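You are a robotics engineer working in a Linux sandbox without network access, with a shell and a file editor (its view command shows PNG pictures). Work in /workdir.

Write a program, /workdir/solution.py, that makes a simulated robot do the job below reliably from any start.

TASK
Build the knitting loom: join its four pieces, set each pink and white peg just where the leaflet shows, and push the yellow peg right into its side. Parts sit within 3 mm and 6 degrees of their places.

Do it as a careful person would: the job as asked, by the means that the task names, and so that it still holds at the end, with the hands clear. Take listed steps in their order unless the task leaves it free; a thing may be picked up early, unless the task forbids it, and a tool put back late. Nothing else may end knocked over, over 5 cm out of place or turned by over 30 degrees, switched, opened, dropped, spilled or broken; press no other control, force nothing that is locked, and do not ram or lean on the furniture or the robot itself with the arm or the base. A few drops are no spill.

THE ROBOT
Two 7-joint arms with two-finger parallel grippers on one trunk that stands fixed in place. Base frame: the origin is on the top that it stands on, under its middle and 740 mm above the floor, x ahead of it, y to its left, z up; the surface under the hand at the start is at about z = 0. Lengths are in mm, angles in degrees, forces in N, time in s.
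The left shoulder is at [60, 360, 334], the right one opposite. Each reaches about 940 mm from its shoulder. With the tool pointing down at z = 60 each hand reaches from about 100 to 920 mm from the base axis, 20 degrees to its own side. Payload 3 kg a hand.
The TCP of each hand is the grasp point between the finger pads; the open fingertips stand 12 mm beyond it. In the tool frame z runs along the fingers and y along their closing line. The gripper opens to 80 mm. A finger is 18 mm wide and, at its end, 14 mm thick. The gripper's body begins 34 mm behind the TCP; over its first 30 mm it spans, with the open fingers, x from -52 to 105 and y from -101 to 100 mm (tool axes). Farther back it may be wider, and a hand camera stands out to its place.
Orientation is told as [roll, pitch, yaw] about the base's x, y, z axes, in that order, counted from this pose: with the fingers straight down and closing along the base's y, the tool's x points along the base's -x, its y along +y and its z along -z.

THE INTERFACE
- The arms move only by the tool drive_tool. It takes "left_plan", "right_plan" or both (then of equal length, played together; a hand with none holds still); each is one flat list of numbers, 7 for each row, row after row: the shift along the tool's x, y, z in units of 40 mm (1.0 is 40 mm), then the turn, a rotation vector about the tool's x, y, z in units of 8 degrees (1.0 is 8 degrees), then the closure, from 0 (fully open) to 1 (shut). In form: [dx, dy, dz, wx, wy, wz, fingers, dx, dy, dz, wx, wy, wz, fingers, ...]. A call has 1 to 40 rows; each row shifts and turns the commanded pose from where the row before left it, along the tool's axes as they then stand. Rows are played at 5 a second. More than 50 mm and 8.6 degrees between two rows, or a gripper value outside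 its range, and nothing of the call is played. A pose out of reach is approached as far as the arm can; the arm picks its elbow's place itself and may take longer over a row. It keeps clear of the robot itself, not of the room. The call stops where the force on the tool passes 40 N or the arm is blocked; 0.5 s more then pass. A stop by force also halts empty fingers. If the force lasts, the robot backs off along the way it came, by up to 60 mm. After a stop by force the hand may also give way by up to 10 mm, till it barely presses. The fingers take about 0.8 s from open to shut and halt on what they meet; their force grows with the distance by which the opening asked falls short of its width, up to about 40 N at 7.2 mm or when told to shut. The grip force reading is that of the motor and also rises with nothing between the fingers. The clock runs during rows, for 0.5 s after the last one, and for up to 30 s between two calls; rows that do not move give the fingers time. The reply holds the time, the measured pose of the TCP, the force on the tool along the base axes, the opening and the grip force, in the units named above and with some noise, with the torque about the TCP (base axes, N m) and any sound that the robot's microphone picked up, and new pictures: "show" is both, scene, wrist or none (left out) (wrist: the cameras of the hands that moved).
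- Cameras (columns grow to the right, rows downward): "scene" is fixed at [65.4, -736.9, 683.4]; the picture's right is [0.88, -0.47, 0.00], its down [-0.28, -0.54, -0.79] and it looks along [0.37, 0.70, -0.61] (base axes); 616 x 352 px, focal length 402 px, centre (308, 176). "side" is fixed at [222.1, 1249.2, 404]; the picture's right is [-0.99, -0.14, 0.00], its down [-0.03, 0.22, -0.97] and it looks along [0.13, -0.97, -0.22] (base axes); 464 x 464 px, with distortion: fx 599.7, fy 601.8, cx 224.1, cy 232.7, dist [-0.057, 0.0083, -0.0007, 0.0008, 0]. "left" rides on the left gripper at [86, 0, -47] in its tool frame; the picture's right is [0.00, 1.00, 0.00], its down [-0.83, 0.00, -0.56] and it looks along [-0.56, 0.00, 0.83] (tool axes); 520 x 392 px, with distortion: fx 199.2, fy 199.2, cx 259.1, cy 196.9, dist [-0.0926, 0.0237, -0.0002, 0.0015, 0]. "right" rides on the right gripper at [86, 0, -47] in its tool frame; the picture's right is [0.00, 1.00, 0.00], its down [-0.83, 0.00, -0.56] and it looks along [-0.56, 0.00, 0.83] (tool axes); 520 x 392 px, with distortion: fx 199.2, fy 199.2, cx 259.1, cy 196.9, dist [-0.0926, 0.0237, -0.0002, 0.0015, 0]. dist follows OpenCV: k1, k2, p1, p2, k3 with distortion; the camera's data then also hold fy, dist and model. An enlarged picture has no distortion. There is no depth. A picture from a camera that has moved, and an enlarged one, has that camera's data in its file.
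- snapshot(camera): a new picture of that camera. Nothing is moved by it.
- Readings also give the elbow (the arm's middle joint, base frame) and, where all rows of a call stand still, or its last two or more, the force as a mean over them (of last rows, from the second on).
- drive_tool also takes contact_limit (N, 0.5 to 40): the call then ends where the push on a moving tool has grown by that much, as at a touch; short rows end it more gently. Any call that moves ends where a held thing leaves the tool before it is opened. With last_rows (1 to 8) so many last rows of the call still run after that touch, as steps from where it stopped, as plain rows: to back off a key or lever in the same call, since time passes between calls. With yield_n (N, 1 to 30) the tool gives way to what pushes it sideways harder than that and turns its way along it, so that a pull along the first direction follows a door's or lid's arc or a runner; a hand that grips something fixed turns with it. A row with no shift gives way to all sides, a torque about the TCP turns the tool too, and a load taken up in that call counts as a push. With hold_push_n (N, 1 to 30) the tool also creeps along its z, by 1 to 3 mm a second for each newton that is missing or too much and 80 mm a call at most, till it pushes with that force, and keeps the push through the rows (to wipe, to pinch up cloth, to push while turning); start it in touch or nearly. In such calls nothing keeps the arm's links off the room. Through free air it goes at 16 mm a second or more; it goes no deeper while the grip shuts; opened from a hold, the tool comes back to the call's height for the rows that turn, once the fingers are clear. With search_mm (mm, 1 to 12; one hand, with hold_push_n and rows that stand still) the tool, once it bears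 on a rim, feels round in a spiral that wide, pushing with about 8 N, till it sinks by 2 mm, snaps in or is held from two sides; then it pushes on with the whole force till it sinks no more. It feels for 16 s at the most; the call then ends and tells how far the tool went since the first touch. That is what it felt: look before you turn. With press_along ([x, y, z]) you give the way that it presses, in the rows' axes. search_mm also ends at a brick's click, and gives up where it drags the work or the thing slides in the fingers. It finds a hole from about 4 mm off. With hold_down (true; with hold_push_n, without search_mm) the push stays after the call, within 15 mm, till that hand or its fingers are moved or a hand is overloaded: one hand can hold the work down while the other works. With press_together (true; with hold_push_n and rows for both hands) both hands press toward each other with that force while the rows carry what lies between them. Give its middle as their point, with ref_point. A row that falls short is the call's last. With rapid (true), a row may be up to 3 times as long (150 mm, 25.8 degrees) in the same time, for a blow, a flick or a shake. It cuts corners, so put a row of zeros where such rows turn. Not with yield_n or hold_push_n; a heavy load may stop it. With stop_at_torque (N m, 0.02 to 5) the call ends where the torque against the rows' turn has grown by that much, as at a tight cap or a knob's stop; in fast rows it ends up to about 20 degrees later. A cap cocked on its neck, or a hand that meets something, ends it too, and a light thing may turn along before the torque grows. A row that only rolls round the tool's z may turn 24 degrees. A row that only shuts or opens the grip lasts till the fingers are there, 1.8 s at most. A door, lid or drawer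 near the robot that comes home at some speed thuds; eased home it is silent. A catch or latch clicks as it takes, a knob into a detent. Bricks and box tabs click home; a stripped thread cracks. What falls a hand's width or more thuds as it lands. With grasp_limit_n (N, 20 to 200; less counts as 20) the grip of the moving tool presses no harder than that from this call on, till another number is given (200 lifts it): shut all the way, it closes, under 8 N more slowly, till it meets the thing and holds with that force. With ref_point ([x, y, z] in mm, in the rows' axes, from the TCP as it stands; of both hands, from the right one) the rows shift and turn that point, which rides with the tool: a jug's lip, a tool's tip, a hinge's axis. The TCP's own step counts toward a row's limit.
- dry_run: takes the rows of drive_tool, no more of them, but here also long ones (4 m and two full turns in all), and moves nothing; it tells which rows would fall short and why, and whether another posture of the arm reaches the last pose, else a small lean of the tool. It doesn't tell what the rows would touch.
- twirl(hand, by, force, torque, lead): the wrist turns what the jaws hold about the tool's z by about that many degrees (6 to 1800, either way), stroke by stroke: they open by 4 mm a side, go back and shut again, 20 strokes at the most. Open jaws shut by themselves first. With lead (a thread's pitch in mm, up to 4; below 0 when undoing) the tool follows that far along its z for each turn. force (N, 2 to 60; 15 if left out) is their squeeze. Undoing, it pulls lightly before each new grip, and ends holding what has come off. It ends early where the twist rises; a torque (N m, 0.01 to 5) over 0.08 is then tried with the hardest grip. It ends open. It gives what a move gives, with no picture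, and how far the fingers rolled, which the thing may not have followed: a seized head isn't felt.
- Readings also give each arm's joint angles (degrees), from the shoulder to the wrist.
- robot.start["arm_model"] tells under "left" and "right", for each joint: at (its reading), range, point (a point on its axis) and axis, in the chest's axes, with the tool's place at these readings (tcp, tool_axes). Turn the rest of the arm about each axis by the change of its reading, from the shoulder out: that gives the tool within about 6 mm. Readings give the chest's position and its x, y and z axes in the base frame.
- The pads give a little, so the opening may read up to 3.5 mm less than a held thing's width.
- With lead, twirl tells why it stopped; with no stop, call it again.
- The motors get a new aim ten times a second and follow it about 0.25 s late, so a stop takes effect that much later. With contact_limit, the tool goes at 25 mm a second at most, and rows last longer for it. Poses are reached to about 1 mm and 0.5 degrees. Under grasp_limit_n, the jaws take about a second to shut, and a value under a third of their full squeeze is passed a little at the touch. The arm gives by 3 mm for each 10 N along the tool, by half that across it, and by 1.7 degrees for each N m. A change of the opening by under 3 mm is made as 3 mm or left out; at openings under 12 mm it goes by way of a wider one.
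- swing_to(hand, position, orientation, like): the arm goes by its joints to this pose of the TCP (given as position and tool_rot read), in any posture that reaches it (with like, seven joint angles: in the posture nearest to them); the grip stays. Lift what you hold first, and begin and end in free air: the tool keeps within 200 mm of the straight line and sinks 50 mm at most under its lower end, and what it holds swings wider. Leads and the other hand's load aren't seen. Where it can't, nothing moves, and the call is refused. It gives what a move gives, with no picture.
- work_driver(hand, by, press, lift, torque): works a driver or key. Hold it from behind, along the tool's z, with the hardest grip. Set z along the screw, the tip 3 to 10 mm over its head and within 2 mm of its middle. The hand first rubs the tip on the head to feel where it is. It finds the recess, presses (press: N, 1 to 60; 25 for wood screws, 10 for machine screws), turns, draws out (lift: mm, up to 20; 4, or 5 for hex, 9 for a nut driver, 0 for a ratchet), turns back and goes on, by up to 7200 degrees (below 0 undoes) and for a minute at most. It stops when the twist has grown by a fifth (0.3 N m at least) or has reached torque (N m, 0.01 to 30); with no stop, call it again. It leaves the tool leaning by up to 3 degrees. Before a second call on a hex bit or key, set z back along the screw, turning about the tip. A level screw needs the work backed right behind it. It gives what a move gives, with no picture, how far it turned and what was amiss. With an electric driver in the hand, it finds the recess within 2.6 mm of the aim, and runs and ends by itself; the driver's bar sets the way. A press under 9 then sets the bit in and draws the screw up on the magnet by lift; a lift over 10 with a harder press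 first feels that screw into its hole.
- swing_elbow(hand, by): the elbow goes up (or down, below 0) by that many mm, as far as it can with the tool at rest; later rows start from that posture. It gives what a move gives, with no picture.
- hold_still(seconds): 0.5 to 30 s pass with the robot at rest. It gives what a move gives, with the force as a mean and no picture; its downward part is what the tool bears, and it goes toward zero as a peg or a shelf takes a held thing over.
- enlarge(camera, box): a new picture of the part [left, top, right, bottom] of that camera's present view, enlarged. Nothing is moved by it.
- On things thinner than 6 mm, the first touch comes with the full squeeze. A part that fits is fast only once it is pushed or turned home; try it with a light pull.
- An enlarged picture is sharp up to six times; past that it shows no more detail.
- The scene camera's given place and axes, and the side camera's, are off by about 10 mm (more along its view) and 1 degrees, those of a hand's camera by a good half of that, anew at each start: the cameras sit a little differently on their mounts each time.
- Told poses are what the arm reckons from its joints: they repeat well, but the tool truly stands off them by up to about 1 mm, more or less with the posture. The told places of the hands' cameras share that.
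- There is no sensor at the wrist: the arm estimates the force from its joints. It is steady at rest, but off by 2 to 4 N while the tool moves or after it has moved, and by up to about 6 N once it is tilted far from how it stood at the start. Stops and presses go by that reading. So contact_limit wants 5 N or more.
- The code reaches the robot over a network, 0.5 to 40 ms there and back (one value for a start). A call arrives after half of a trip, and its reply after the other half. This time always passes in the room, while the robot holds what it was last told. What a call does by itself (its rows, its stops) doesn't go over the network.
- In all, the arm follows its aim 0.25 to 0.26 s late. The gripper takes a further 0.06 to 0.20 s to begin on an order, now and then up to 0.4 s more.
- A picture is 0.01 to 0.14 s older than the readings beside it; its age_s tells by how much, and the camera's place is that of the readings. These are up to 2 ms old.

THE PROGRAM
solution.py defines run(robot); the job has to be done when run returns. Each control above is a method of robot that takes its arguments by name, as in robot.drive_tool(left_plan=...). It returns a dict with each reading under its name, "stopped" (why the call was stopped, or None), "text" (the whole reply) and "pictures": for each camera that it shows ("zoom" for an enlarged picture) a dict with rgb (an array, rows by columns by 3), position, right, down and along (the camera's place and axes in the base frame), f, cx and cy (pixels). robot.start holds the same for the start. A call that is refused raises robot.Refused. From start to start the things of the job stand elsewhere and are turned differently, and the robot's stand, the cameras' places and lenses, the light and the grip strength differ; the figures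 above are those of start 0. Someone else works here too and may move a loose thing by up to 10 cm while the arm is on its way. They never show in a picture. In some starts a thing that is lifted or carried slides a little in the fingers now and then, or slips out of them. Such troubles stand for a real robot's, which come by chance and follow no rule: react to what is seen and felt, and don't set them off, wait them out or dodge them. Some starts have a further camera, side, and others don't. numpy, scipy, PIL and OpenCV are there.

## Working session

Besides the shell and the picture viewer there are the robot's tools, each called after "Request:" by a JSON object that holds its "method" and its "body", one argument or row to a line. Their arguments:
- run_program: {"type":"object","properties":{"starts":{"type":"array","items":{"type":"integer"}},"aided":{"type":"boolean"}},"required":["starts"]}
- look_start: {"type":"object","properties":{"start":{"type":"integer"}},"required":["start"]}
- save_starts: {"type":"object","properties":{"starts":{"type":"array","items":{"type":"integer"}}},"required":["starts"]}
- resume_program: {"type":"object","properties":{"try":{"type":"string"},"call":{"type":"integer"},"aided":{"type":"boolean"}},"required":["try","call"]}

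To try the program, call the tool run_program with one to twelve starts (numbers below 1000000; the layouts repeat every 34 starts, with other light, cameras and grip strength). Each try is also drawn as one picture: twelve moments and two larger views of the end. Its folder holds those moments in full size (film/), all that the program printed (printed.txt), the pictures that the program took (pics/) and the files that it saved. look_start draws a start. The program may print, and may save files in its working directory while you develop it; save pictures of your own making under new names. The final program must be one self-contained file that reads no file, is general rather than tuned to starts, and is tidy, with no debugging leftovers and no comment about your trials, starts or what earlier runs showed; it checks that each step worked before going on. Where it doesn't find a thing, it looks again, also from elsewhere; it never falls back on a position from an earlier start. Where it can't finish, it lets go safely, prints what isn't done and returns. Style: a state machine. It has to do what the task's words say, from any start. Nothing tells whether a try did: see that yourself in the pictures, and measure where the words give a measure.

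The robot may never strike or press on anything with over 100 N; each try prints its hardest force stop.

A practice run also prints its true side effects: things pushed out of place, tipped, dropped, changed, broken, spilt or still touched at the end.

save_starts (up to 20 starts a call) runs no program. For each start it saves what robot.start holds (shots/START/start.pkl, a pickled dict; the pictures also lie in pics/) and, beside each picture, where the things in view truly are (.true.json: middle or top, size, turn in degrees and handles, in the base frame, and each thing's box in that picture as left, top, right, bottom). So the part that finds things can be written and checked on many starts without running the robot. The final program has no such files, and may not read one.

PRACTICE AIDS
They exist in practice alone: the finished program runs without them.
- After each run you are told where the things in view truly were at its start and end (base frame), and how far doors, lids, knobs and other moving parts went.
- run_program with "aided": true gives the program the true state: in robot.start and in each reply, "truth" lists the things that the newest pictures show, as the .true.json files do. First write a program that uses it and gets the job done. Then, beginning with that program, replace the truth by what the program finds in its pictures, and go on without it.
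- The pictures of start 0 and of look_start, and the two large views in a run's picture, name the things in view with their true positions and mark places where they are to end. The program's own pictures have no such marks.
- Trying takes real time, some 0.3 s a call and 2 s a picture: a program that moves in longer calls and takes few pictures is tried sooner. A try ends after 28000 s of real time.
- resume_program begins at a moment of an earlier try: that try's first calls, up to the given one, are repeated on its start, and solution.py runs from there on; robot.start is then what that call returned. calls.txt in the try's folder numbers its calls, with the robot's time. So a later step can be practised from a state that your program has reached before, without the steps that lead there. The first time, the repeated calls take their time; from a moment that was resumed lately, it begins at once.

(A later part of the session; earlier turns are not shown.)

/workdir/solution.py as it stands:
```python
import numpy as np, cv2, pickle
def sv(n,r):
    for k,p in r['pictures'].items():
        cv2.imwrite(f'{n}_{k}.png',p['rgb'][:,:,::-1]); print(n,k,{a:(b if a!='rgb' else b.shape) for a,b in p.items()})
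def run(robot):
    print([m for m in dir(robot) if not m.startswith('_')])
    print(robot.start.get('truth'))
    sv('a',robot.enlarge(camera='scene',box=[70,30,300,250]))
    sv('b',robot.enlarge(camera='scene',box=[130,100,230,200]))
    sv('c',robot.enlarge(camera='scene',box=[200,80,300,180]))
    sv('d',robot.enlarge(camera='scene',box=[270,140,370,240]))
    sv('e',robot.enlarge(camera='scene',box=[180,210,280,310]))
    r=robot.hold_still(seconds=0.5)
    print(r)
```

Request:
{"method": "run_program", "body": {
  "starts": [11],
  "aided": true
}}

```text
start 11: the program ran to its end; ended at 1 s after 6 calls; force stops 0; side effects: none; picture: runs/003_start11/film.png
truly, at the start (base frame, mm): knitting loom bar middle [345.0, -493.0, 11.0], turned 168.0 degrees; knitting loom bar middle [424.0, -210.0, 11.0], turned 49.0 degrees; knitting loom bend middle [197.0, -258.0, 11.0], turned 151.0 degrees; knitting loom bend middle [353.0, -358.0, 11.0], turned 176.0 degrees; loom peg middle [267.0, -86.0, 26.0], turned -19.0 degrees; loom peg middle [326.0, -40.0, 36.0], turned -117.0 degrees; loom peg middle [385.0, -21.0, 36.0], turned -117.0 degrees; loom peg middle [366.0, -60.0, 36.0], turned -117.0 degrees; loom peg middle [425.0, -41.0, 36.0], turned -117.0 degrees; loom peg middle [383.0, -125.0, 6.0], turned 155.0 degrees; loom peg middle [464.0, -60.0, 36.0], turned -117.0 degrees; loom peg middle [126.0, -509.0, 26.0], turned -82.0 degrees; loom peg middle [132.0, -668.0, 26.0], turned 108.0 degrees; loom peg middle [313.0, -608.0, 36.0], turned -90.0 degrees; loom peg middle [361.0, -732.0, 26.0], turned -175.0 degrees; loom peg middle [357.0, -608.0, 36.0], turned -90.0 degrees
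truly, at the end (base frame, mm): knitting loom bar middle [345.0, -493.0, 11.0], turned 168.0 degrees; knitting loom bar middle [424.0, -210.0, 11.0], turned 49.0 degrees; knitting loom bend middle [197.0, -258.0, 11.0], turned 151.0 degrees; knitting loom bend middle [353.0, -358.0, 11.0], turned 176.0 degrees; loom peg middle [267.0, -86.0, 26.0], turned -19.0 degrees; loom peg middle [326.0, -40.0, 36.0], turned -117.0 degrees; loom peg middle [385.0, -21.0, 36.0], turned -117.0 degrees; loom peg middle [366.0, -60.0, 36.0], turned -117.0 degrees; loom peg middle [425.0, -41.0, 36.0], turned -117.0 degrees; loom peg middle [383.0, -125.0, 6.0], turned 155.0 degrees; loom peg middle [464.0, -60.0, 36.0], turned -117.0 degrees; loom peg middle [126.0, -509.0, 26.0], turned -82.0 degrees; loom peg middle [132.0, -668.0, 26.0], turned 108.0 degrees; loom peg middle [313.0, -608.0, 36.0], turned -90.0 degrees; loom peg middle [361.0, -732.0, 26.0], turned -175.0 degrees; loom peg middle [357.0, -608.0, 36.0], turned -90.0 degrees
ight_gripper_width': 80.0, 'right_grasp_force': 0.1, 'right_joint angles': [-29.6, -39.9, 2.9, 158.7, 2.2, 61.3, -28.3], 'right_elbow': [-59.0, -286.9, 629.0], 'chest position': [0.1, 0.1, 334.1], 'chest axes': [[1.0, 0.0, 0.0], [0.0, 1.0, 0.0], [0.0, 0.0, 1.0]], 'truth': [{'name': 'knitting loom bar', 'centre': [345.0, -493.0, 11.0], 'size': [134.0, 30.0, 22.0], 'yaw': 168.0, 'tilt': 0, 'foot_top_z': [0.0, 22.0]}, {'name': 'knitting loom bar', 'centre': [424.0, -210.0, 11.0], 'size': [134.0, 30.0, 22.0], 'yaw': 49.0, 'tilt': 0, 'foot_top_z': [0.0, 22.0]}, {'name': 'knitting loom bend', 'centre': [197.0, -258.0, 11.0], 'size': [65.0, 130.0, 22.0], 'yaw': 151.0, 'tilt': 0, 'foot_top_z': [0.0, 22.0]}, {'name': 'knitting loom bend', 'centre': [353.0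, -358.0, 11.0], 'size': [65.0, 130.0, 22.0], 'yaw': 176.0, 'tilt': 0, 'foot_top_z': [0.0, 22.0]}, {'name': 'loom peg', 'centre': [267.0, -86.0, 26.0], 'size': [15.0, 15.0, 52.0], 'yaw': -19.0, 'tilt': 0, 'foot_top_z': [0.0, 53.0]}, {'name': 'loom peg', 'centre': [326.0, -40.0, 36.0], 'size': [15.0, 15.0, 52.0], 'yaw': -117.0, 'tilt': 0, 'foot_top_z': [10.0, 63.0]}, {'name': 'loom peg', 'centre': [385.0, -21.0, 36.0], 'size': [15.0, 15.0, 52.0], 'yaw': -117.0, 'tilt': 0, 'foot_top_z': [10.0, 63.0]}, {'name': 'loom peg', 'centre': [366.0, -60.0, 36.0], 'size': [15.0, 15.0, 52.0], 'yaw': -117.0, 'tilt': 0, 'foot_top_z': [10.0, 63.0]}, {'name': 'loom peg', 'centre': [425.0, -41.0, 36.0], 'size': [15.0, 15.0, 52.0], 'yaw': -117.0, 'tilt': 0, 'foot_top_z': [10.0, 63.0]}, {'name': 'loom peg', 'centre': [383.0, -125.0, 6.0], 'size': [15.0, 15.0, 52.0], 'yaw': 155.0, 'tilt': 88, 'foot_top_z': [-5.0, 18.0]}, {'name': 'loom peg', 'centre': [464.0, -60.0, 36.0], 'size': [15.0, 15.0, 52.0], 'yaw': -117.0, 'tilt': 0, 'foot_top_z': [10.0, 63.0]}, {'name': 'loom peg', 'centre': [126.0, -509.0, 26.0], 'size': [15.0, 15.0, 52.0], 'yaw': -82.0, 'tilt': 0, 'foot_top_z': [0.0, 53.0]}, {'name': 'loom peg', 'centre': [132.0, -668.0, 26.0], 'size': [15.0, 15.0, 52.0], 'yaw': 108.0, 'tilt': 0, 'foot_top_z': [0.0, 53.0]}, {'name': 'loom peg', 'centre': [313.0, -608.0, 36.0], 'size': [15.0, 15.0, 52.0], 'yaw': -90.0, 'tilt': 0, 'foot_top_z': [10.0, 63.0]}, {'name': 'loom peg', 'centre': [361.0, -732.0, 26.0], 'size': [15.0, 15.0, 52.0], 'yaw': -175.0, 'tilt': 0, 'foot_top_z': [0.0, 53.0]}, {'name': 'loom peg', 'centre': [357.0, -608.0, 36.0], 'size': [15.0, 15.0, 52.0], 'yaw': -90.0, 'tilt': 0, 'foot_top_z': [10.0, 63.0]}], 'pictures': {}}
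```

Request:
{"method": "look_start", "body": {
  "start": 11
}}

```text
clock: 0.0
left_position: [619.2, -41.0, 271.1]
left_tool_rot: [0.0, 0.0, 0.0]
left_wrist_force: [0.0, 0.0, 0.0]
left_wrist_torque: [0.0, 0.0, 0.0]
left_gripper_width: 80.0
left_grasp_force: 0.1
left_joint angles: [32.3, 27.7, 4.1, 88.9, -2.1, 63.5, 36.9]
left_elbow: [243.1, 237.8, 576.1]
right_position: [350.3, -505.3, 309.5]
right_tool_rot: [0.1, 0.0, -0.1]
right_wrist_force: [0.0, 0.0, 0.0]
right_wrist_torque: [0.0, 0.0, 0.0]
right_gripper_width: 80.0
right_grasp_force: 0.1
right_joint angles: [-29.6, -39.9, 2.9, 158.7, 2.2, 61.3, -28.3]
right_elbow: [-59.0, -286.9, 629.0]
chest position: [0.1, 0.1, 334.1]
chest axes: [[1.0, 0.0, 0.0], [0.0, 1.0, 0.0], [0.0, 0.0, 1.0]]
pictures: runs/004_start11/pics/000_scene.png, runs/004_start11/pics/000_right.png, runs/004_start11/pics/000_left.png, runs/004_start11/pics/000_side.png
```

```bash
cd /workdir; ls -R runs; head -c 1500 runs/003_start11/printed.txt; cat runs/003_start11/calls.txt; grep -a "^[a-e] " runs/003_start11/printed.txt
```

```text
runs:
003_start11
004_start11

runs/003_start11:
a_zoom.png
b_zoom.png
c_zoom.png
calls.txt
d_zoom.png
e_zoom.png
film
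film.png
pics
printed.txt
solution.py

runs/003_start11/film:
00_0s.png
01_0s.png
02_0s.png
03_0s.png
04_0s.png
05_0s.png
06_1s.png
07_1s.png
08_1s.png
09_1s.png
10_1s.png
11_1s.png

runs/003_start11/pics:
000_left.json
000_left.png
000_right.json
000_right.png
000_scene.json
000_scene.png
000_side.json
000_side.png
001_zoom.json
001_zoom.png
002_zoom.json
002_zoom.png
003_zoom.json
003_zoom.png
004_zoom.json
004_zoom.png
005_zoom.json
005_zoom.png

runs/004_start11:
pics

runs/004_start11/pics:
000_left.json
000_left.png
000_right.json
000_right.png
000_scene.json
000_scene.png
000_side.json
000_side.png
['Refused', 'start']
[{'name': 'knitting loom bar', 'centre': [345.0, -493.0, 11.0], 'size': [134.0, 30.0, 22.0], 'yaw': 168.0, 'tilt': 0, 'foot_top_z': [0.0, 22.0]}, {'name': 'knitting loom bar', 'centre': [424.0, -210.0, 11.0], 'size': [134.0, 30.0, 22.0], 'yaw': 49.0, 'tilt': 0, 'foot_top_z': [0.0, 22.0]}, {'name': 'knitting loom bend', 'centre': [197.0, -258.0, 11.0], 'size': [65.0, 130.0, 22.0], 'yaw': 151.0, 'tilt': 0, 'foot_top_z': [0.0, 22.0]}, {'name': 'knitting loom bend', 'centre': [353.0, -358.0, 11.0], 'size': [65.0, 130.0, 22.0], 'yaw': 176.0, 'tilt': 0, 'foot_top_z': [0.0, 22.0]}, {'name': 'loom peg', 'centre': [267.0, -86.0, 26.0], 'size': [15.0, 15.0, 52.0], 'yaw': -19.0, 'tilt': 0, 'foot_top_z': [0.0, 53.0]}, {'name': 'loom peg', 'centre': [326.0, -40.0, 36.0], 'size': [15.0, 15.0, 52.0], 'yaw': -117.0, 'tilt': 0, 'foot_top_z': [10.0, 63.0]}, {'name': 'loom peg', 'centre': [385.0, -21.0, 36.0], 'size': [15.0, 15.0, 52.0], 'yaw': -117.0, 'tilt': 0, 'foot_top_z': [10.0, 63.0]}, {'name': 'loom peg', 'centre': [366.0, -60.0, 36.0], 'size': [15.0, 15.0, 52.0], 'yaw': -117.0, 'tilt': 0, 'foot_top_z': [10.0, 63.0]}, {'name': 'loom peg', 'centre': [425.0, -41.0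, 36.0], 'size': [15.0, 15.0, 52.0], 'yaw': -117.0, 'tilt': 0, 'foot_top_z': [10.0, 63.0]}, {'name': 'loom peg', 'centre': [383.0, -125.0, 6.0], 'size': [15.0, 15.0, 52.0], 'yaw': 155.0, 'tilt': 88, 'foot_top_z': [-5.0, 18.0]}, {'name': 'loom peg', 'centre': [464.0, -60.0, 36.0], 'size': [15.0, 15.0, 52.0], 'y1 0.0 s enlarge
2 0.1 s enlarge
3 0.1 s enlarge
4 0.1 s enlarge
5 0.1 s enlarge
6 1.2 s hold_still
a zoom {'position': array([-83.4, 283.1, 765.6]), 'right': array([-0.8353, -0.5498,  0.    ]), 'down': array([-0.3613,  0.5489, -0.7537]), 'along': array([ 0.4144, -0.6296, -0.6572]), 'f': 773.7, 'cx': 492.8, 'cy': 233.6, 'age_s': 0.074, 'rgb': (352, 616, 3)}
b zoom {'position': array([-83.4, 283.1, 765.6]), 'right': array([-0.8353, -0.5498,  0.    ]), 'down': array([-0.3613,  0.5489, -0.7537]), 'along': array([ 0.4144, -0.6296, -0.6572]), 'f': 1702.1, 'cx': 758.6, 'cy': 267.5, 'age_s': 0.094, 'rgb': (352, 616, 3)}
c zoom {'position': array([-83.4, 283.1, 765.6]), 'right': array([-0.8353, -0.5498,  0.    ]), 'down': array([-0.3613,  0.5489, -0.7537]), 'along': array([ 0.4144, -0.6296, -0.6572]), 'f': 1702.1, 'cx': 512.2, 'cy': 337.9, 'age_s': 0.058, 'rgb': (352, 616, 3)}
d zoom {'position': array([-83.4, 283.1, 765.6]), 'right': array([-0.8353, -0.5498,  0.    ]), 'down': array([-0.3613,  0.5489, -0.7537]), 'along': array([ 0.4144, -0.6296, -0.6572]), 'f': 1702.1, 'cx': 265.8, 'cy': 126.7, 'age_s': 0.078, 'rgb': (352, 616, 3)}
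e zoom {'position': array([-83.4, 283.1, 765.6]), 'right': array([-0.8353, -0.5498,  0.    ]), 'down': array([-0.3613,  0.5489, -0.7537]), 'along': array([ 0.4144, -0.6296, -0.6572]), 'f': 1702.1, 'cx': 582.6, 'cy': -119.7, 'age_s': 0.108, 'rgb': (352, 616, 3)}
```

View /workdir/runs/003_start11/a_zoom.png

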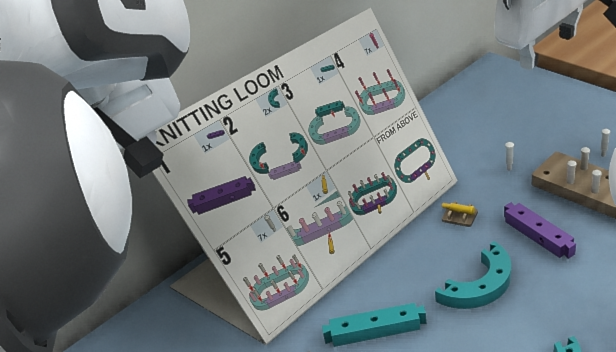

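View /workdir/runs/003_start11/film.png

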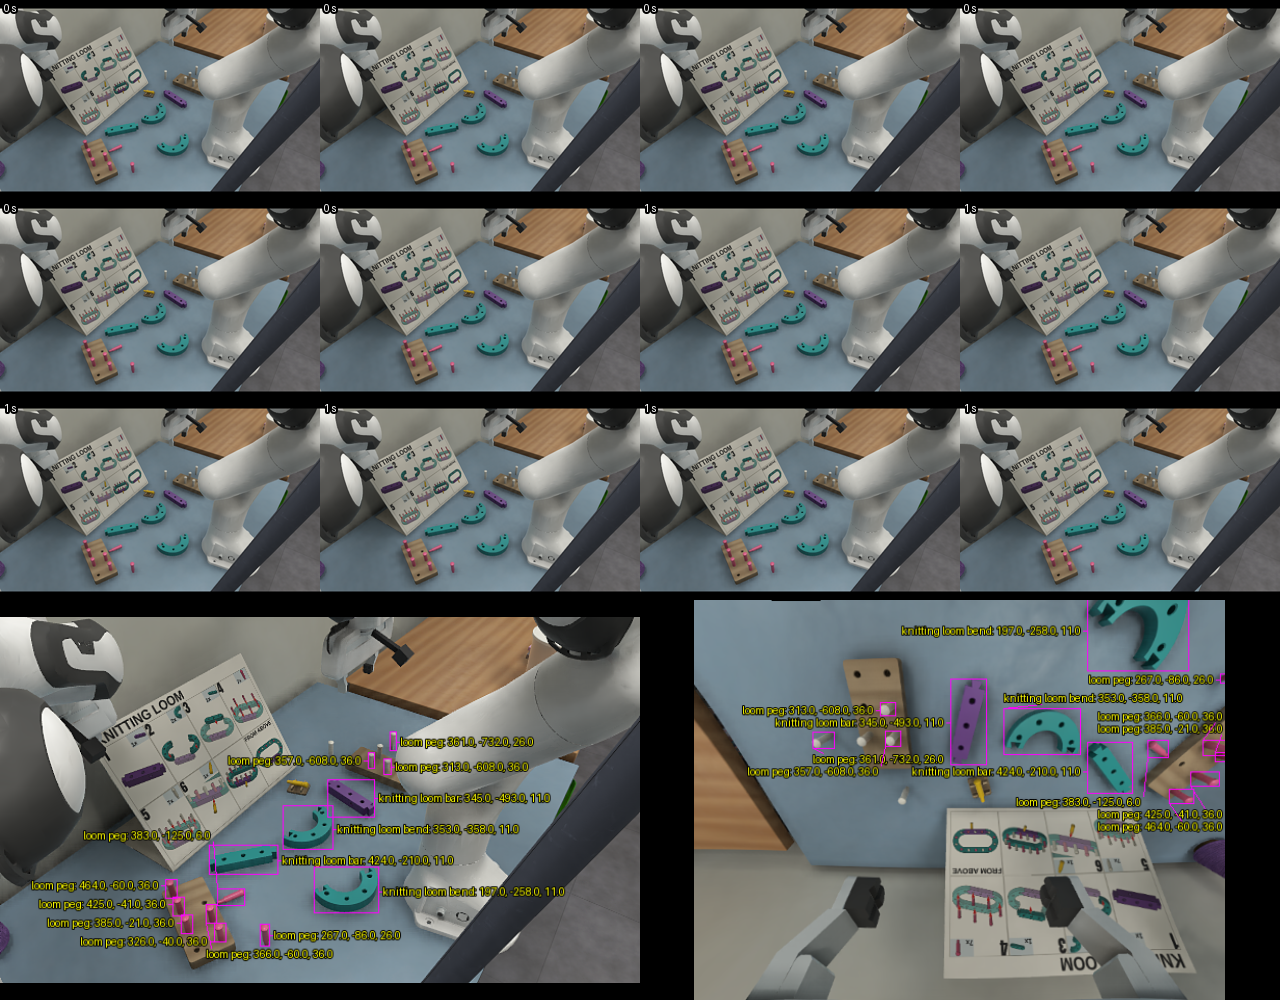

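```bash
mkdir -p /workdir/dev; cd /workdir; cat > dev/explib.py <<'E'
import numpy as np, cv2, pickle, math
from scipy.spatial.transform import Rotation as Rot
R0=np.diag([-1.,1,-1])
def ori(r,p,y): return Rot.from_euler('xyz',[r,p,y],degrees=True).as_matrix()@R0
class Rig:
    def __init__(s,robot):
        s.r=robot; s.last=robot.start; s.g={'left':0.,'right':0.}; s.n=0; s.log={}
    def pose(s,h): return np.array(s.last[h+'_position']),ori(*s.last[h+'_tool_rot'])
    def rows(s,h,way,step=40,turn=8):
        p,R=s.pose(h); out=[]
        for q,Q in way:
            q=np.array(q,float); w=Rot.from_matrix(R.T@Q).as_rotvec()
            n=max(1,math.ceil(np.linalg.norm(q-p)/step),math.ceil(np.degrees(np.linalg.norm(w))/turn))
            d=(q-p)/n; S=Rot.from_rotvec(w/n).as_matrix()
            for i in range(n):
                out.append([*(R.T@d/40),*(np.degrees(w/n)/8),s.g[h]]); R=R@S
            p=q
        return out
    def move(s,h,*way,step=40,turn=8,still=0,**kw):
        rows=s.rows(h,way,step,turn)+[[0]*6+[s.g[h]]]*still
        for i in range(0,len(rows),40):
            s.last=s.r.drive_tool(**{h+'_plan':[float(x) for r in rows[i:i+40] for x in r]},**kw)
            if s.last['stopped']: break
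        s.say(h); return s.last
    def say(s,h,t=''):
        l=s.last; print(t,l['clock'],h,l[h+'_position'],l[h+'_tool_rot'],'F',l[h+'_wrist_force'],'w',l[h+'_gripper_width'],l[h+'_grasp_force'],'stop',l['stopped'],l.get('sound',''))
    def grip(s,h,w,**kw):
        s.g[h]=1-w/80
        s.last=s.r.drive_tool(**{h+'_plan':[0,0,0,0,0,0,s.g[h]]},**kw); s.say(h,'grip'); return s.last
    def keep(s,name,pic):
        cv2.imwrite(name+'.png',pic['rgb'][:,:,::-1]); pickle.dump((pic,{k:v for k,v in s.last.items() if k!='pictures'}),open(name+'.pkl','wb')); return pic
    def snap(s,name,c): return s.keep(name,s.r.snapshot(camera=c)['pictures'][c])
    def zoom(s,name,c,box): return s.keep(name,s.r.enlarge(camera=c,box=[float(b) for b in box])['pictures']['zoom'])
    def look_at(s,h,pt,dist,R):
        al=R@np.array([-.5624,0,.8268]); cam=np.array(pt)-al*dist
        return cam-R@np.array([86,0,-47.]),R
def proj(pic,P):
    P=np.atleast_2d(P)-pic['position']; z=P@pic['along']; x=P@pic['right']/z; y=P@pic['down']/z
    if 'dist' in pic:
        k1,k2,p1,p2,k3=pic['dist']; r=x*x+y*y; k=1+k1*r+k2*r*r+k3*r**3
        x,y=x*k+2*p1*x*y+p2*(r+2*x*x),y*k+p1*(r+2*y*y)+2*p2*x*y
    return np.c_[pic['cx']+pic['f']*x,pic['cy']+pic.get('fy',pic['f'])*y]
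E
cat dev/explib.py - > solution.py <<'E'
def run(robot):
    g=Rig(robot)
    g.move('left',([500,150,350],ori(0,0,0)))
    g.move('right',([380,-340,330],ori(0,0,0)))
    g.move('right',([420,-340,300],ori(0,-10,0)))
    p=g.snap('a','right')
    g.zoom('b','right',[130,100,390,296])
    print(g.last['text'])
    R=ori(0,34,0)
    for n,pt in [('purple',[345,-493,11]),('bend',[353,-358,11]),('teal',[424,-210,11]),('yel',[440,-500,20])]:
        R=ori(0,15,0)
        q,_=g.look_at('right',pt,260,R)
        g.move('right',(q,R))
        g.snap(n,'right')
        g.zoom(n+'z','right',[260-65,197-49,260+65,197+49])
E
```

```text
(no output)
```

Request:
{"method": "run_program", "body": {
  "starts": [11]
}}

```text
start 11: the program ran to its end; ended at 12 s after 17 calls; force stops 0; side effects: none; picture: runs/005_start11/film.png
truly, at the start (base frame, mm): knitting loom bar middle [345.0, -493.0, 11.0], turned 168.0 degrees; knitting loom bar middle [424.0, -210.0, 11.0], turned 49.0 degrees; knitting loom bend middle [197.0, -258.0, 11.0], turned 151.0 degrees; knitting loom bend middle [353.0, -358.0, 11.0], turned 176.0 degrees; loom peg middle [267.0, -86.0, 26.0], turned -19.0 degrees; loom peg middle [326.0, -40.0, 36.0], turned -117.0 degrees; loom peg middle [385.0, -21.0, 36.0], turned -117.0 degrees; loom peg middle [366.0, -60.0, 36.0], turned -117.0 degrees; loom peg middle [425.0, -41.0, 36.0], turned -117.0 degrees; loom peg middle [383.0, -125.0, 6.0], turned 155.0 degrees; loom peg middle [464.0, -60.0, 36.0], turned -117.0 degrees; loom peg middle [126.0, -509.0, 26.0], turned -82.0 degrees; loom peg middle [132.0, -668.0, 26.0], turned 108.0 degrees; loom peg middle [313.0, -608.0, 36.0], turned -90.0 degrees; loom peg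 middle [361.0, -732.0, 26.0], turned -175.0 degrees; loom peg middle [357.0, -608.0, 36.0], turned -90.0 degrees
truly, at the end (base frame, mm): knitting loom bar middle [345.0, -493.0, 11.0], turned 168.0 degrees; knitting loom bar middle [424.0, -210.0, 11.0], turned 49.0 degrees; knitting loom bend middle [197.0, -258.0, 11.0], turned 151.0 degrees; knitting loom bend middle [353.0, -358.0, 11.0], turned 176.0 degrees; loom peg middle [267.0, -86.0, 26.0], turned -19.0 degrees; loom peg middle [326.0, -40.0, 36.0], turned -117.0 degrees; loom peg middle [385.0, -21.0, 36.0], turned -117.0 degrees; loom peg middle [366.0, -60.0, 36.0], turned -117.0 degrees; loom peg middle [425.0, -41.0, 36.0], turned -117.0 degrees; loom peg middle [383.0, -125.0, 6.0], turned 155.0 degrees; loom peg middle [464.0, -60.0, 36.0], turned -117.0 degrees; loom peg middle [126.0, -509.0, 26.0], turned -82.0 degrees; loom peg middle [132.0, -668.0, 26.0], turned 108.0 degrees; loom peg middle [313.0, -608.0, 36.0], turned -90.0 degrees; loom peg middle [361.0, -732.0, 26.0], turned -175.0 degrees; loom peg middle [357.0, -608.0, 36.0], turned -90.0 degrees
 1.8 left [499.1, 149.7, 349.5] [-0.2, -0.2, 0.0] F [-1.4, -0.7, 0.1] w 80.0 0.0 stop None 
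 3.3 right [379.0, -339.4, 329.8] [-0.2, 0.1, -0.2] F [-0.6, -0.4, -1.0] w 80.0 0.1 stop None 
 4.2 right [420.8, -340.4, 301.2] [0.4, -9.7, 0.3] F [-1.0, 0.5, -0.2] w 80.0 0.1 stop None 
clock: 4.2
left_position: [499.2, 149.6, 349.5]
left_tool_rot: [0.0, 0.0, 0.0]
left_wrist_force: [-1.6, -1.3, 0.6]
left_wrist_torque: [0.15, -0.11, -0.11]
left_gripper_width: 80.0
left_grasp_force: 0.1
left_joint angles: [25.0, -11.1, 0.6, 128.5, 0.1, 62.6, 25.5]
left_elbow: [78.1, 350.9, 659.9]
right_position: [420.8, -340.4, 301.2]
right_tool_rot: [0.4, -9.7, 0.3]
right_wrist_force: [-1.0, 0.5, -0.2]
right_wrist_torque: [-0.08, -0.1, -0.21]
right_gripper_width: 80.0
right_grasp_force: 0.1
right_joint angles: [-16.4, -39.2, 20.3, 160.5, 17.5, 48.3, -10.4]
right_elbow: [-66.0, -292.7, 627.8]
right joints allow a turn about the tool's z of: [160.0, -260.0]
chest position: [0.1, 0.1, 334.1]
chest axes: [[1.0, 0.0, 0.0], [0.0, 1.0, 0.0], [0.0, 0.0, 1.0]]
 5.9 right [329.9, -492.7, 187.7] [0.0, 14.6, 0.1] F [1.0, 0.7, -0.9] w 80.0 0.1 stop None 
 7.3 right [339.1, -358.0, 188.4] [-0.5, 15.0, -0.1] F [-1.8, 0.3, -0.6] w 80.0 0.1 stop None 
 8.9 right [409.9, -210.0, 189.7] [0.0, 15.0, 0.0] F [-0.4, -0.3, -0.1] w 80.0 0.0 stop None 
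 11.8 right [425.0, -500.0, 197.0] [0.2, 14.9, 0.0] F [0.5, 0.3, -1.5] w 80.0 0.1 stop None
```

```bash
cd /workdir; cat > dev/mont.py <<'E'
import sys,cv2,numpy as np
out,nc,sc=sys.argv[1],int(sys.argv[2]),float(sys.argv[3])
ims=[cv2.imread(f) for f in sys.argv[4:]]
ims=[cv2.resize(i,None,fx=sc,fy=sc,interpolation=cv2.INTER_CUBIC if sc>1 else cv2.INTER_AREA) for i in ims]
H=max(i.shape[0] for i in ims);W=max(i.shape[1] for i in ims)
M=np.zeros((H*((len(ims)+nc-1)//nc),W*nc,3),np.uint8)
for k,i in enumerate(ims):
    M[k//nc*H:k//nc*H+i.shape[0],k%nc*W:k%nc*W+i.shape[1]]=i
    cv2.putText(M,sys.argv[4+k].split('/')[-1][:-4],(k%nc*W+3,k//nc*H+12),0,0.4,(0,255,255),1)
cv2.imwrite(out,M)
E
cd runs/005_start11; python3 ../../dev/mont.py ../../pics/m.png 3 1 a.png b.png purple.png purplez.png bendz.png tealz.png yelz.png yel.png
```

```text
(no output)
```

View /workdir/pics/m.png

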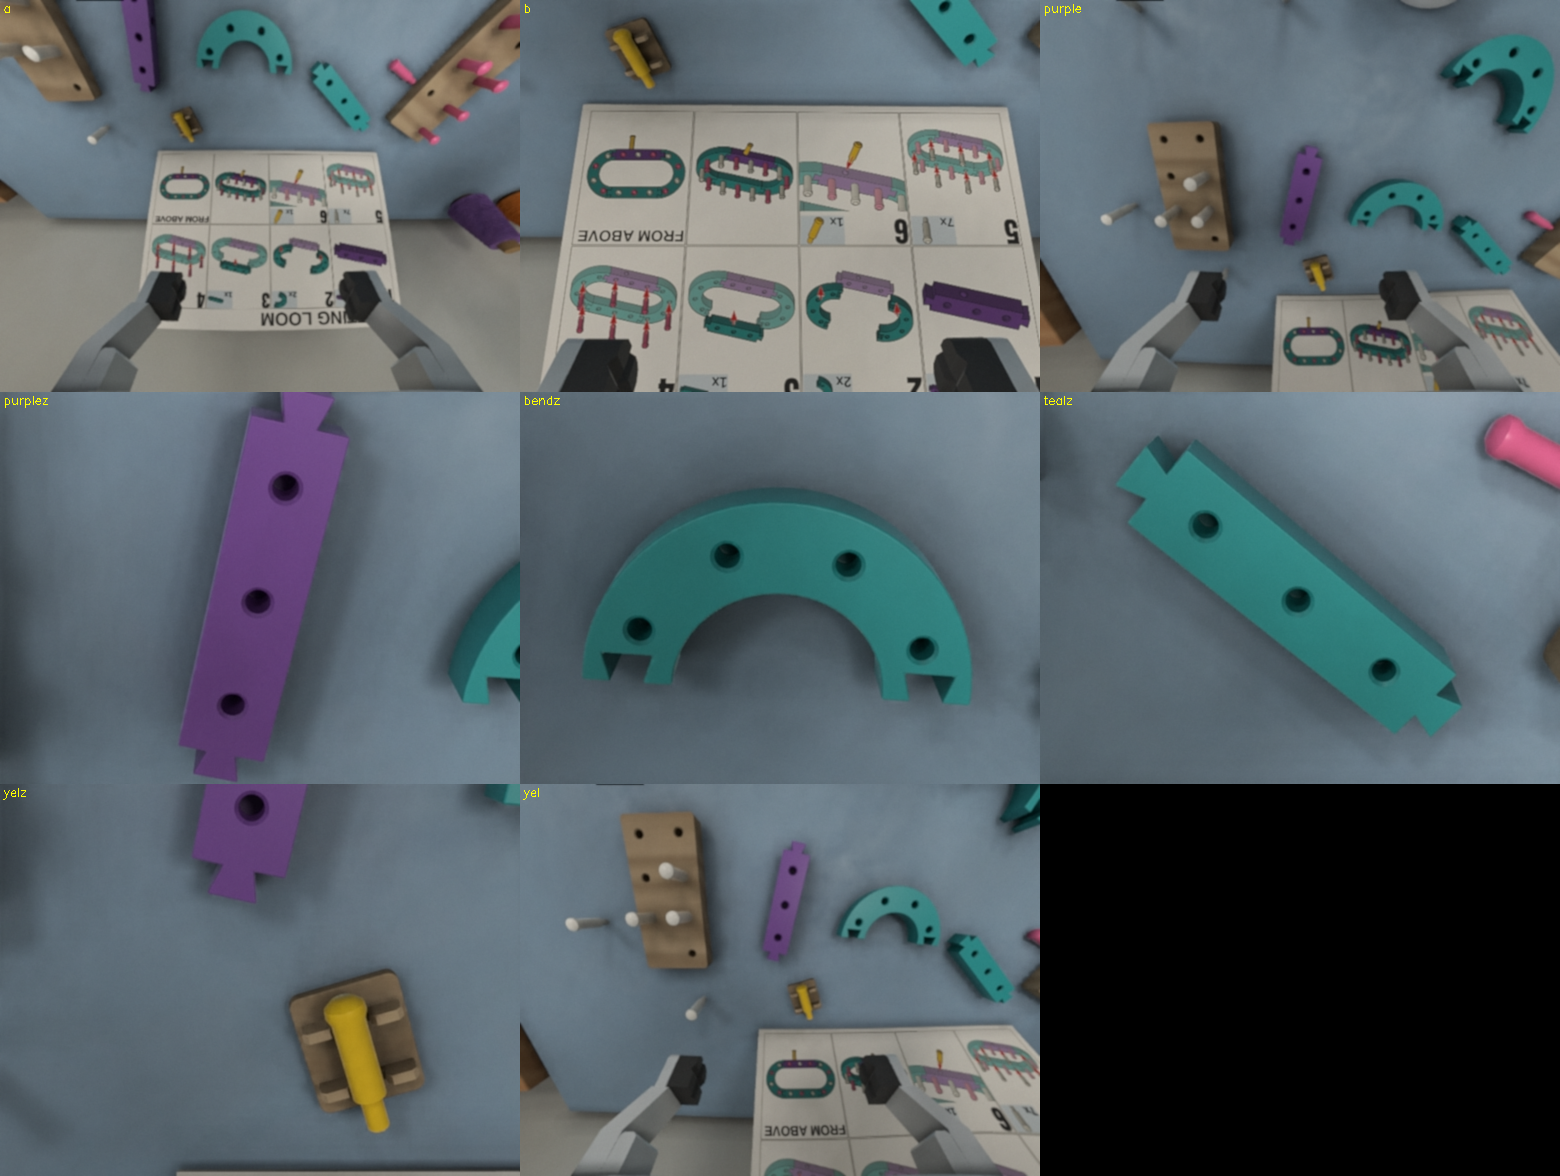

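```bash
cd /workdir; cat dev/explib.py - > solution.py <<'E'
def run(robot):
    g=Rig(robot)
    g.move('left',([500,150,350],ori(0,0,0)))
    g.move('right',([380,-340,330],ori(0,0,0)))
    g.move('right',([470,-340,300],ori(0,-10,0)))
    p=g.snap('a','right')
    k=0
    for v in (150,215):
        for u in (165,225,290,355):
            g.zoom(f'p{k}','right',[u-45+15,v-34+30,u+45+15,v+34+30]); k+=1
    for n,pt,R,d in [('pside1',[345,-493,11],ori(0,-15,78),200),('pside2',[345,-493,11],ori(0,-15,-102),200),('yside',[445,-490,15],ori(0,-15,-70),200),('peg',[383,-125,6],ori(0,10,0),200),('bside',[353,-358,11],ori(0,-5,-130),220)]:
        q,_=g.look_at('right',pt,d,R)
        q[2]=max(q[2],150)
        g.move('right',([380,-400,300],ori(0,0,0)))
        g.move('right',(q+[0,0,100],R),(q,R))
        p=g.snap(n,'right')
        u,v=proj(p,pt)[0]
        w=44 if n in('yside','peg') else 75
        g.zoom(n+'z','right',[u-w,v-w*.75,u+w,v+w*.75])
E
```

```text
(no output)
```

Request:
{"method": "run_program", "body": {
  "starts": [11]
}}

```text
start 11: the program ran to its end; ended at 33 s after 32 calls; force stops 0; side effects: none; picture: runs/006_start11/film.png
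truly, at the start (base frame, mm): knitting loom bar middle [345.0, -493.0, 11.0], turned 168.0 degrees; knitting loom bar middle [424.0, -210.0, 11.0], turned 49.0 degrees; knitting loom bend middle [197.0, -258.0, 11.0], turned 151.0 degrees; knitting loom bend middle [353.0, -358.0, 11.0], turned 176.0 degrees; loom peg middle [267.0, -86.0, 26.0], turned -19.0 degrees; loom peg middle [326.0, -40.0, 36.0], turned -117.0 degrees; loom peg middle [385.0, -21.0, 36.0], turned -117.0 degrees; loom peg middle [366.0, -60.0, 36.0], turned -117.0 degrees; loom peg middle [425.0, -41.0, 36.0], turned -117.0 degrees; loom peg middle [383.0, -125.0, 6.0], turned 155.0 degrees; loom peg middle [464.0, -60.0, 36.0], turned -117.0 degrees; loom peg middle [126.0, -509.0, 26.0], turned -82.0 degrees; loom peg middle [132.0, -668.0, 26.0], turned 108.0 degrees; loom peg middle [313.0, -608.0, 36.0], turned -90.0 degrees; loom peg middle [361.0, -732.0, 26.0], turned -175.0 degrees; loom peg middle [357.0, -608.0, 36.0], turned -90.0 degrees
truly, at the end (base frame, mm): knitting loom bar middle [345.0, -493.0, 11.0], turned 168.0 degrees; knitting loom bar middle [424.0, -210.0, 11.0], turned 49.0 degrees; knitting loom bend middle [197.0, -258.0, 11.0], turned 151.0 degrees; knitting loom bend middle [353.0, -358.0, 11.0], turned 176.0 degrees; loom peg middle [267.0, -86.0, 26.0], turned -19.0 degrees; loom peg middle [326.0, -40.0, 36.0], turned -117.0 degrees; loom peg middle [385.0, -21.0, 36.0], turned -117.0 degrees; loom peg middle [366.0, -60.0, 36.0], turned -117.0 degrees; loom peg middle [425.0, -41.0, 36.0], turned -117.0 degrees; loom peg middle [383.0, -125.0, 6.0], turned 155.0 degrees; loom peg middle [464.0, -60.0, 36.0], turned -117.0 degrees; loom peg middle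 [126.0, -509.0, 26.0], turned -82.0 degrees; loom peg middle [132.0, -668.0, 26.0], turned 108.0 degrees; loom peg middle [313.0, -608.0, 36.0], turned -90.0 degrees; loom peg middle [361.0, -732.0, 26.0], turned -175.0 degrees; loom peg middle [357.0, -608.0, 36.0], turned -90.0 degrees
 1.8 left [499.5, 150.3, 349.2] [-0.2, -0.2, 0.0] F [-1.7, -1.0, 0.2] w 80.0 0.0 stop None 
 3.3 right [379.7, -340.0, 329.6] [-0.2, 0.1, -0.2] F [-1.0, -1.1, -1.1] w 80.0 0.1 stop None 
 4.4 right [470.4, -339.8, 300.1] [0.2, -10.0, 0.2] F [-0.3, -0.1, 0.4] w 80.0 0.2 stop None 
 5.7 right [379.3, -399.5, 300.4] [0.0, -0.6, 0.2] F [-1.1, -0.6, -1.2] w 80.0 0.1 stop None 
 8.8 right [331.7, -548.2, 151.1] [0.5, -15.0, 78.0] F [-0.2, 0.4, 0.7] w 80.0 0.1 stop None 
 11.4 right [380.9, -399.2, 298.8] [-0.1, 0.1, -0.5] F [-0.5, -1.1, 0.0] w 80.0 0.0 stop None 
 15.1 right [357.0, -438.5, 150.1] [-0.2, -15.2, -101.9] F [-0.2, 0.7, 1.5] w 80.0 0.0 stop None 
 18.2 right [379.6, -400.7, 300.1] [0.2, 0.0, 0.5] F [0.1, 1.3, -0.5] w 80.0 0.1 stop None 
 21.2 right [425.8, -436.7, 150.2] [0.1, -15.0, -70.5] F [1.2, 0.7, 0.4] w 80.0 0.2 stop None 
 23.5 right [379.2, -400.9, 300.3] [0.1, -0.2, 0.4] F [-0.3, 0.8, 0.0] w 80.0 0.1 stop None 
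 26.2 right [378.8, -124.6, 149.4] [-0.2, 10.2, -0.3] F [0.6, -0.1, -0.7] w 80.0 0.1 stop None 
 28.5 right [379.7, -400.5, 299.5] [0.4, -0.1, 0.2] F [-0.6, 0.8, -1.1] w 80.0 0.0 stop None 
 33.0 right [385.9, -321.1, 149.7] [0.2, -5.1, -130.3] F [-0.7, 1.0, 0.5] w 80.0 0.1 stop None
```

```bash
cd /workdir/runs/006_start11; python3 ../../dev/mont.py ../../pics/m.png 4 0.9 p?.png;  python3 -c "
import cv2
cv2.imwrite('../../pics/m.png',cv2.imread('../../pics/m.png')[::-1,::-1])"; python3 ../../dev/mont.py ../../pics/m2.png 3 1 a.png pside1z.png pside2z.png ysidez.png pegz.png bsidez.png
```

```text
(no output)
```

View /workdir/pics/m.png

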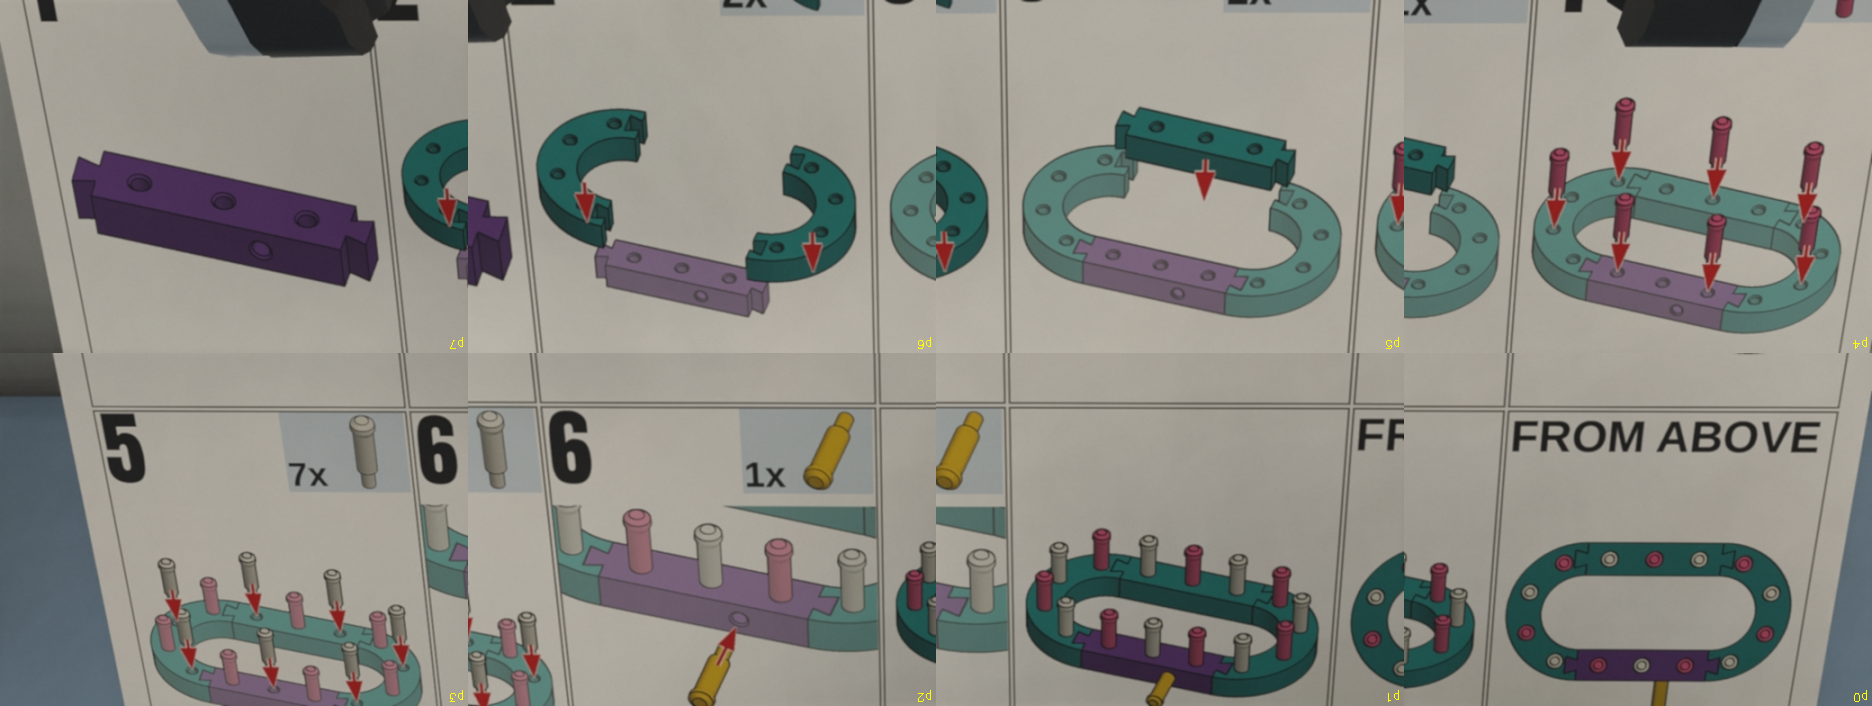

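View /workdir/pics/m2.png

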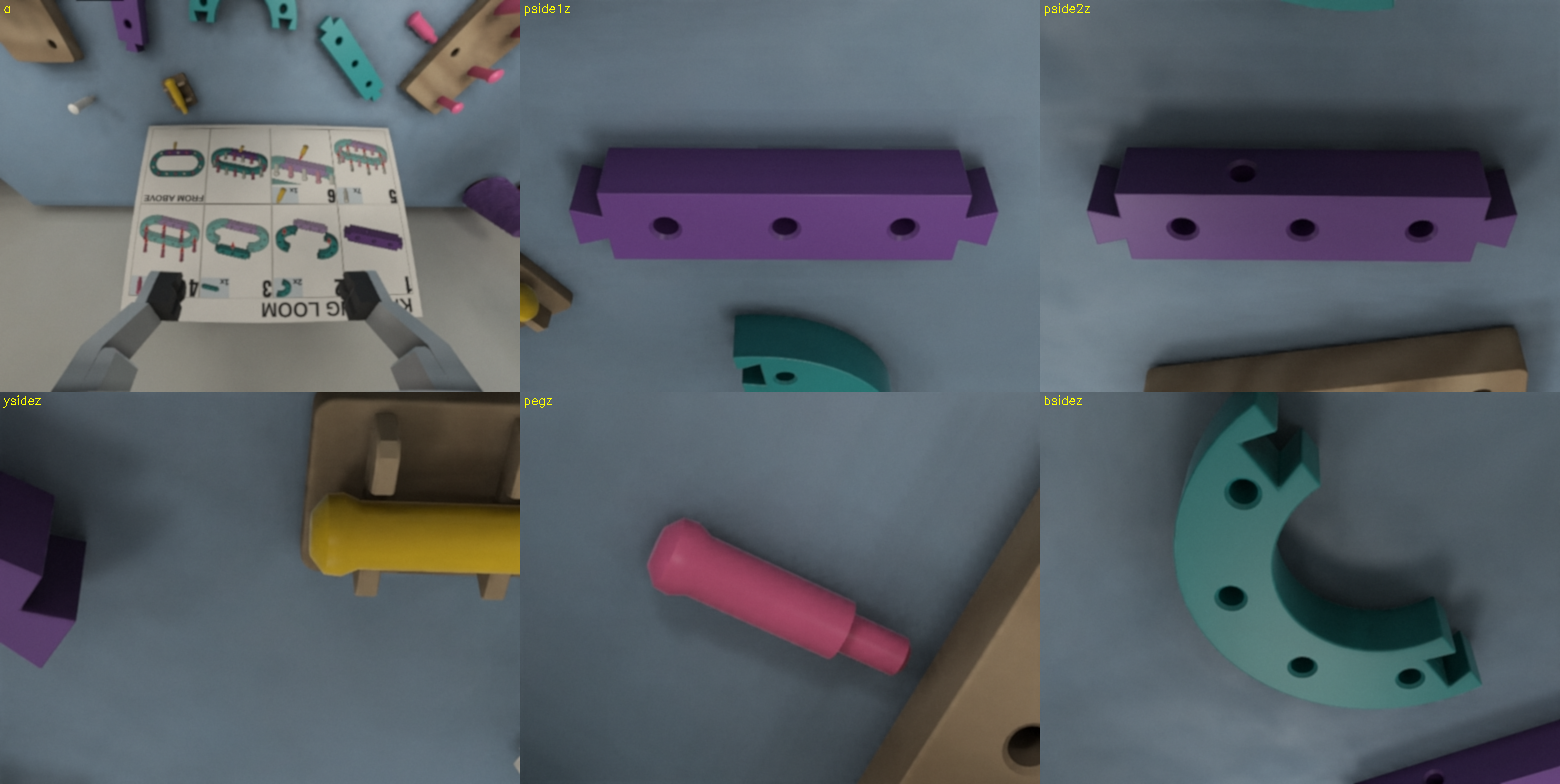

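```bash
cd /workdir; cat dev/explib.py - > solution.py <<'E'
def dry(g,h,*way):
    rows=g.rows(h,way,step=5000,turn=170)
    try:
        r=g.r.dry_run(**{h+'_plan':[float(x) for r in rows for x in r]})
        print(way[-1][0],{k:v for k,v in r.items() if k not in('pictures',)})
    except g.r.Refused as e: print('REF',e)
def run(robot):
    g=Rig(robot)
    g.move('left',([450,300,300],ori(0,0,0)))
    g.move('right',([380,-440,200],ori(0,0,0)))
    for pt,y in [([126,-509,30],-60),([126,-509,30],30),([126,-509,30],-150),([250,-349,30],0),([87,-513,20],-80),([75,-697,20],-90),([300,-360,20],0),([330,-360,20],0)]:
        dry(g,'right',([pt[0],pt[1],200],ori(0,0,y)),(pt,ori(0,0,y)))
    g.move('right',([380,-340,120],ori(0,0,0)))
    for d in [(.3,0,0),(.3,0,0),(-.3,0,0),(0,.3,0),(0,.3,0),(0,-.3,0),(0,0,.3),(1,0,0),(-1,0,0),(0,1,0),(0,-1,0),(0,0,0),(0,0,0)]:
        g.last=robot.drive_tool(right_plan=[-d[0]/40,d[1]/40,-d[2]/40,0,0,0,0]); g.say('right',str(d))
    for w in [.2,.2,-.2,-.2,0]:
        g.last=robot.drive_tool(right_plan=[0,0,0,0,0,-w/8,0]); g.say('right',str(w))
    g.last=robot.hold_still(seconds=2); g.say('right')
    print(g.snap('x','right')['position'])
    g.move('right',([400,-100,300],ori(0,0,0)))
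    g.grip('right',12)
    for n,R,pt in [('side',ori(0,-56,-90),[400,-100,340])]:
        q,_=g.look_at('left',pt,330,R); print(q)
        g.move('left',(q,R))
        for k,yaw in enumerate([0,90]):
            g.move('right',([400,-100,300],ori(0,0,yaw)))
            p=g.snap(f'h{k}','left'); u,v=proj(p,[400,-100,350])[0]
            g.zoom(f'h{k}z','left',[u-80,v-60,u+80,v+60])
            u,v=proj(p,[400,-100,315])[0]
            g.zoom(f'h{k}zz','left',[u-40,v-30,u+40,v+30])
E
```

```text
(no output)
```

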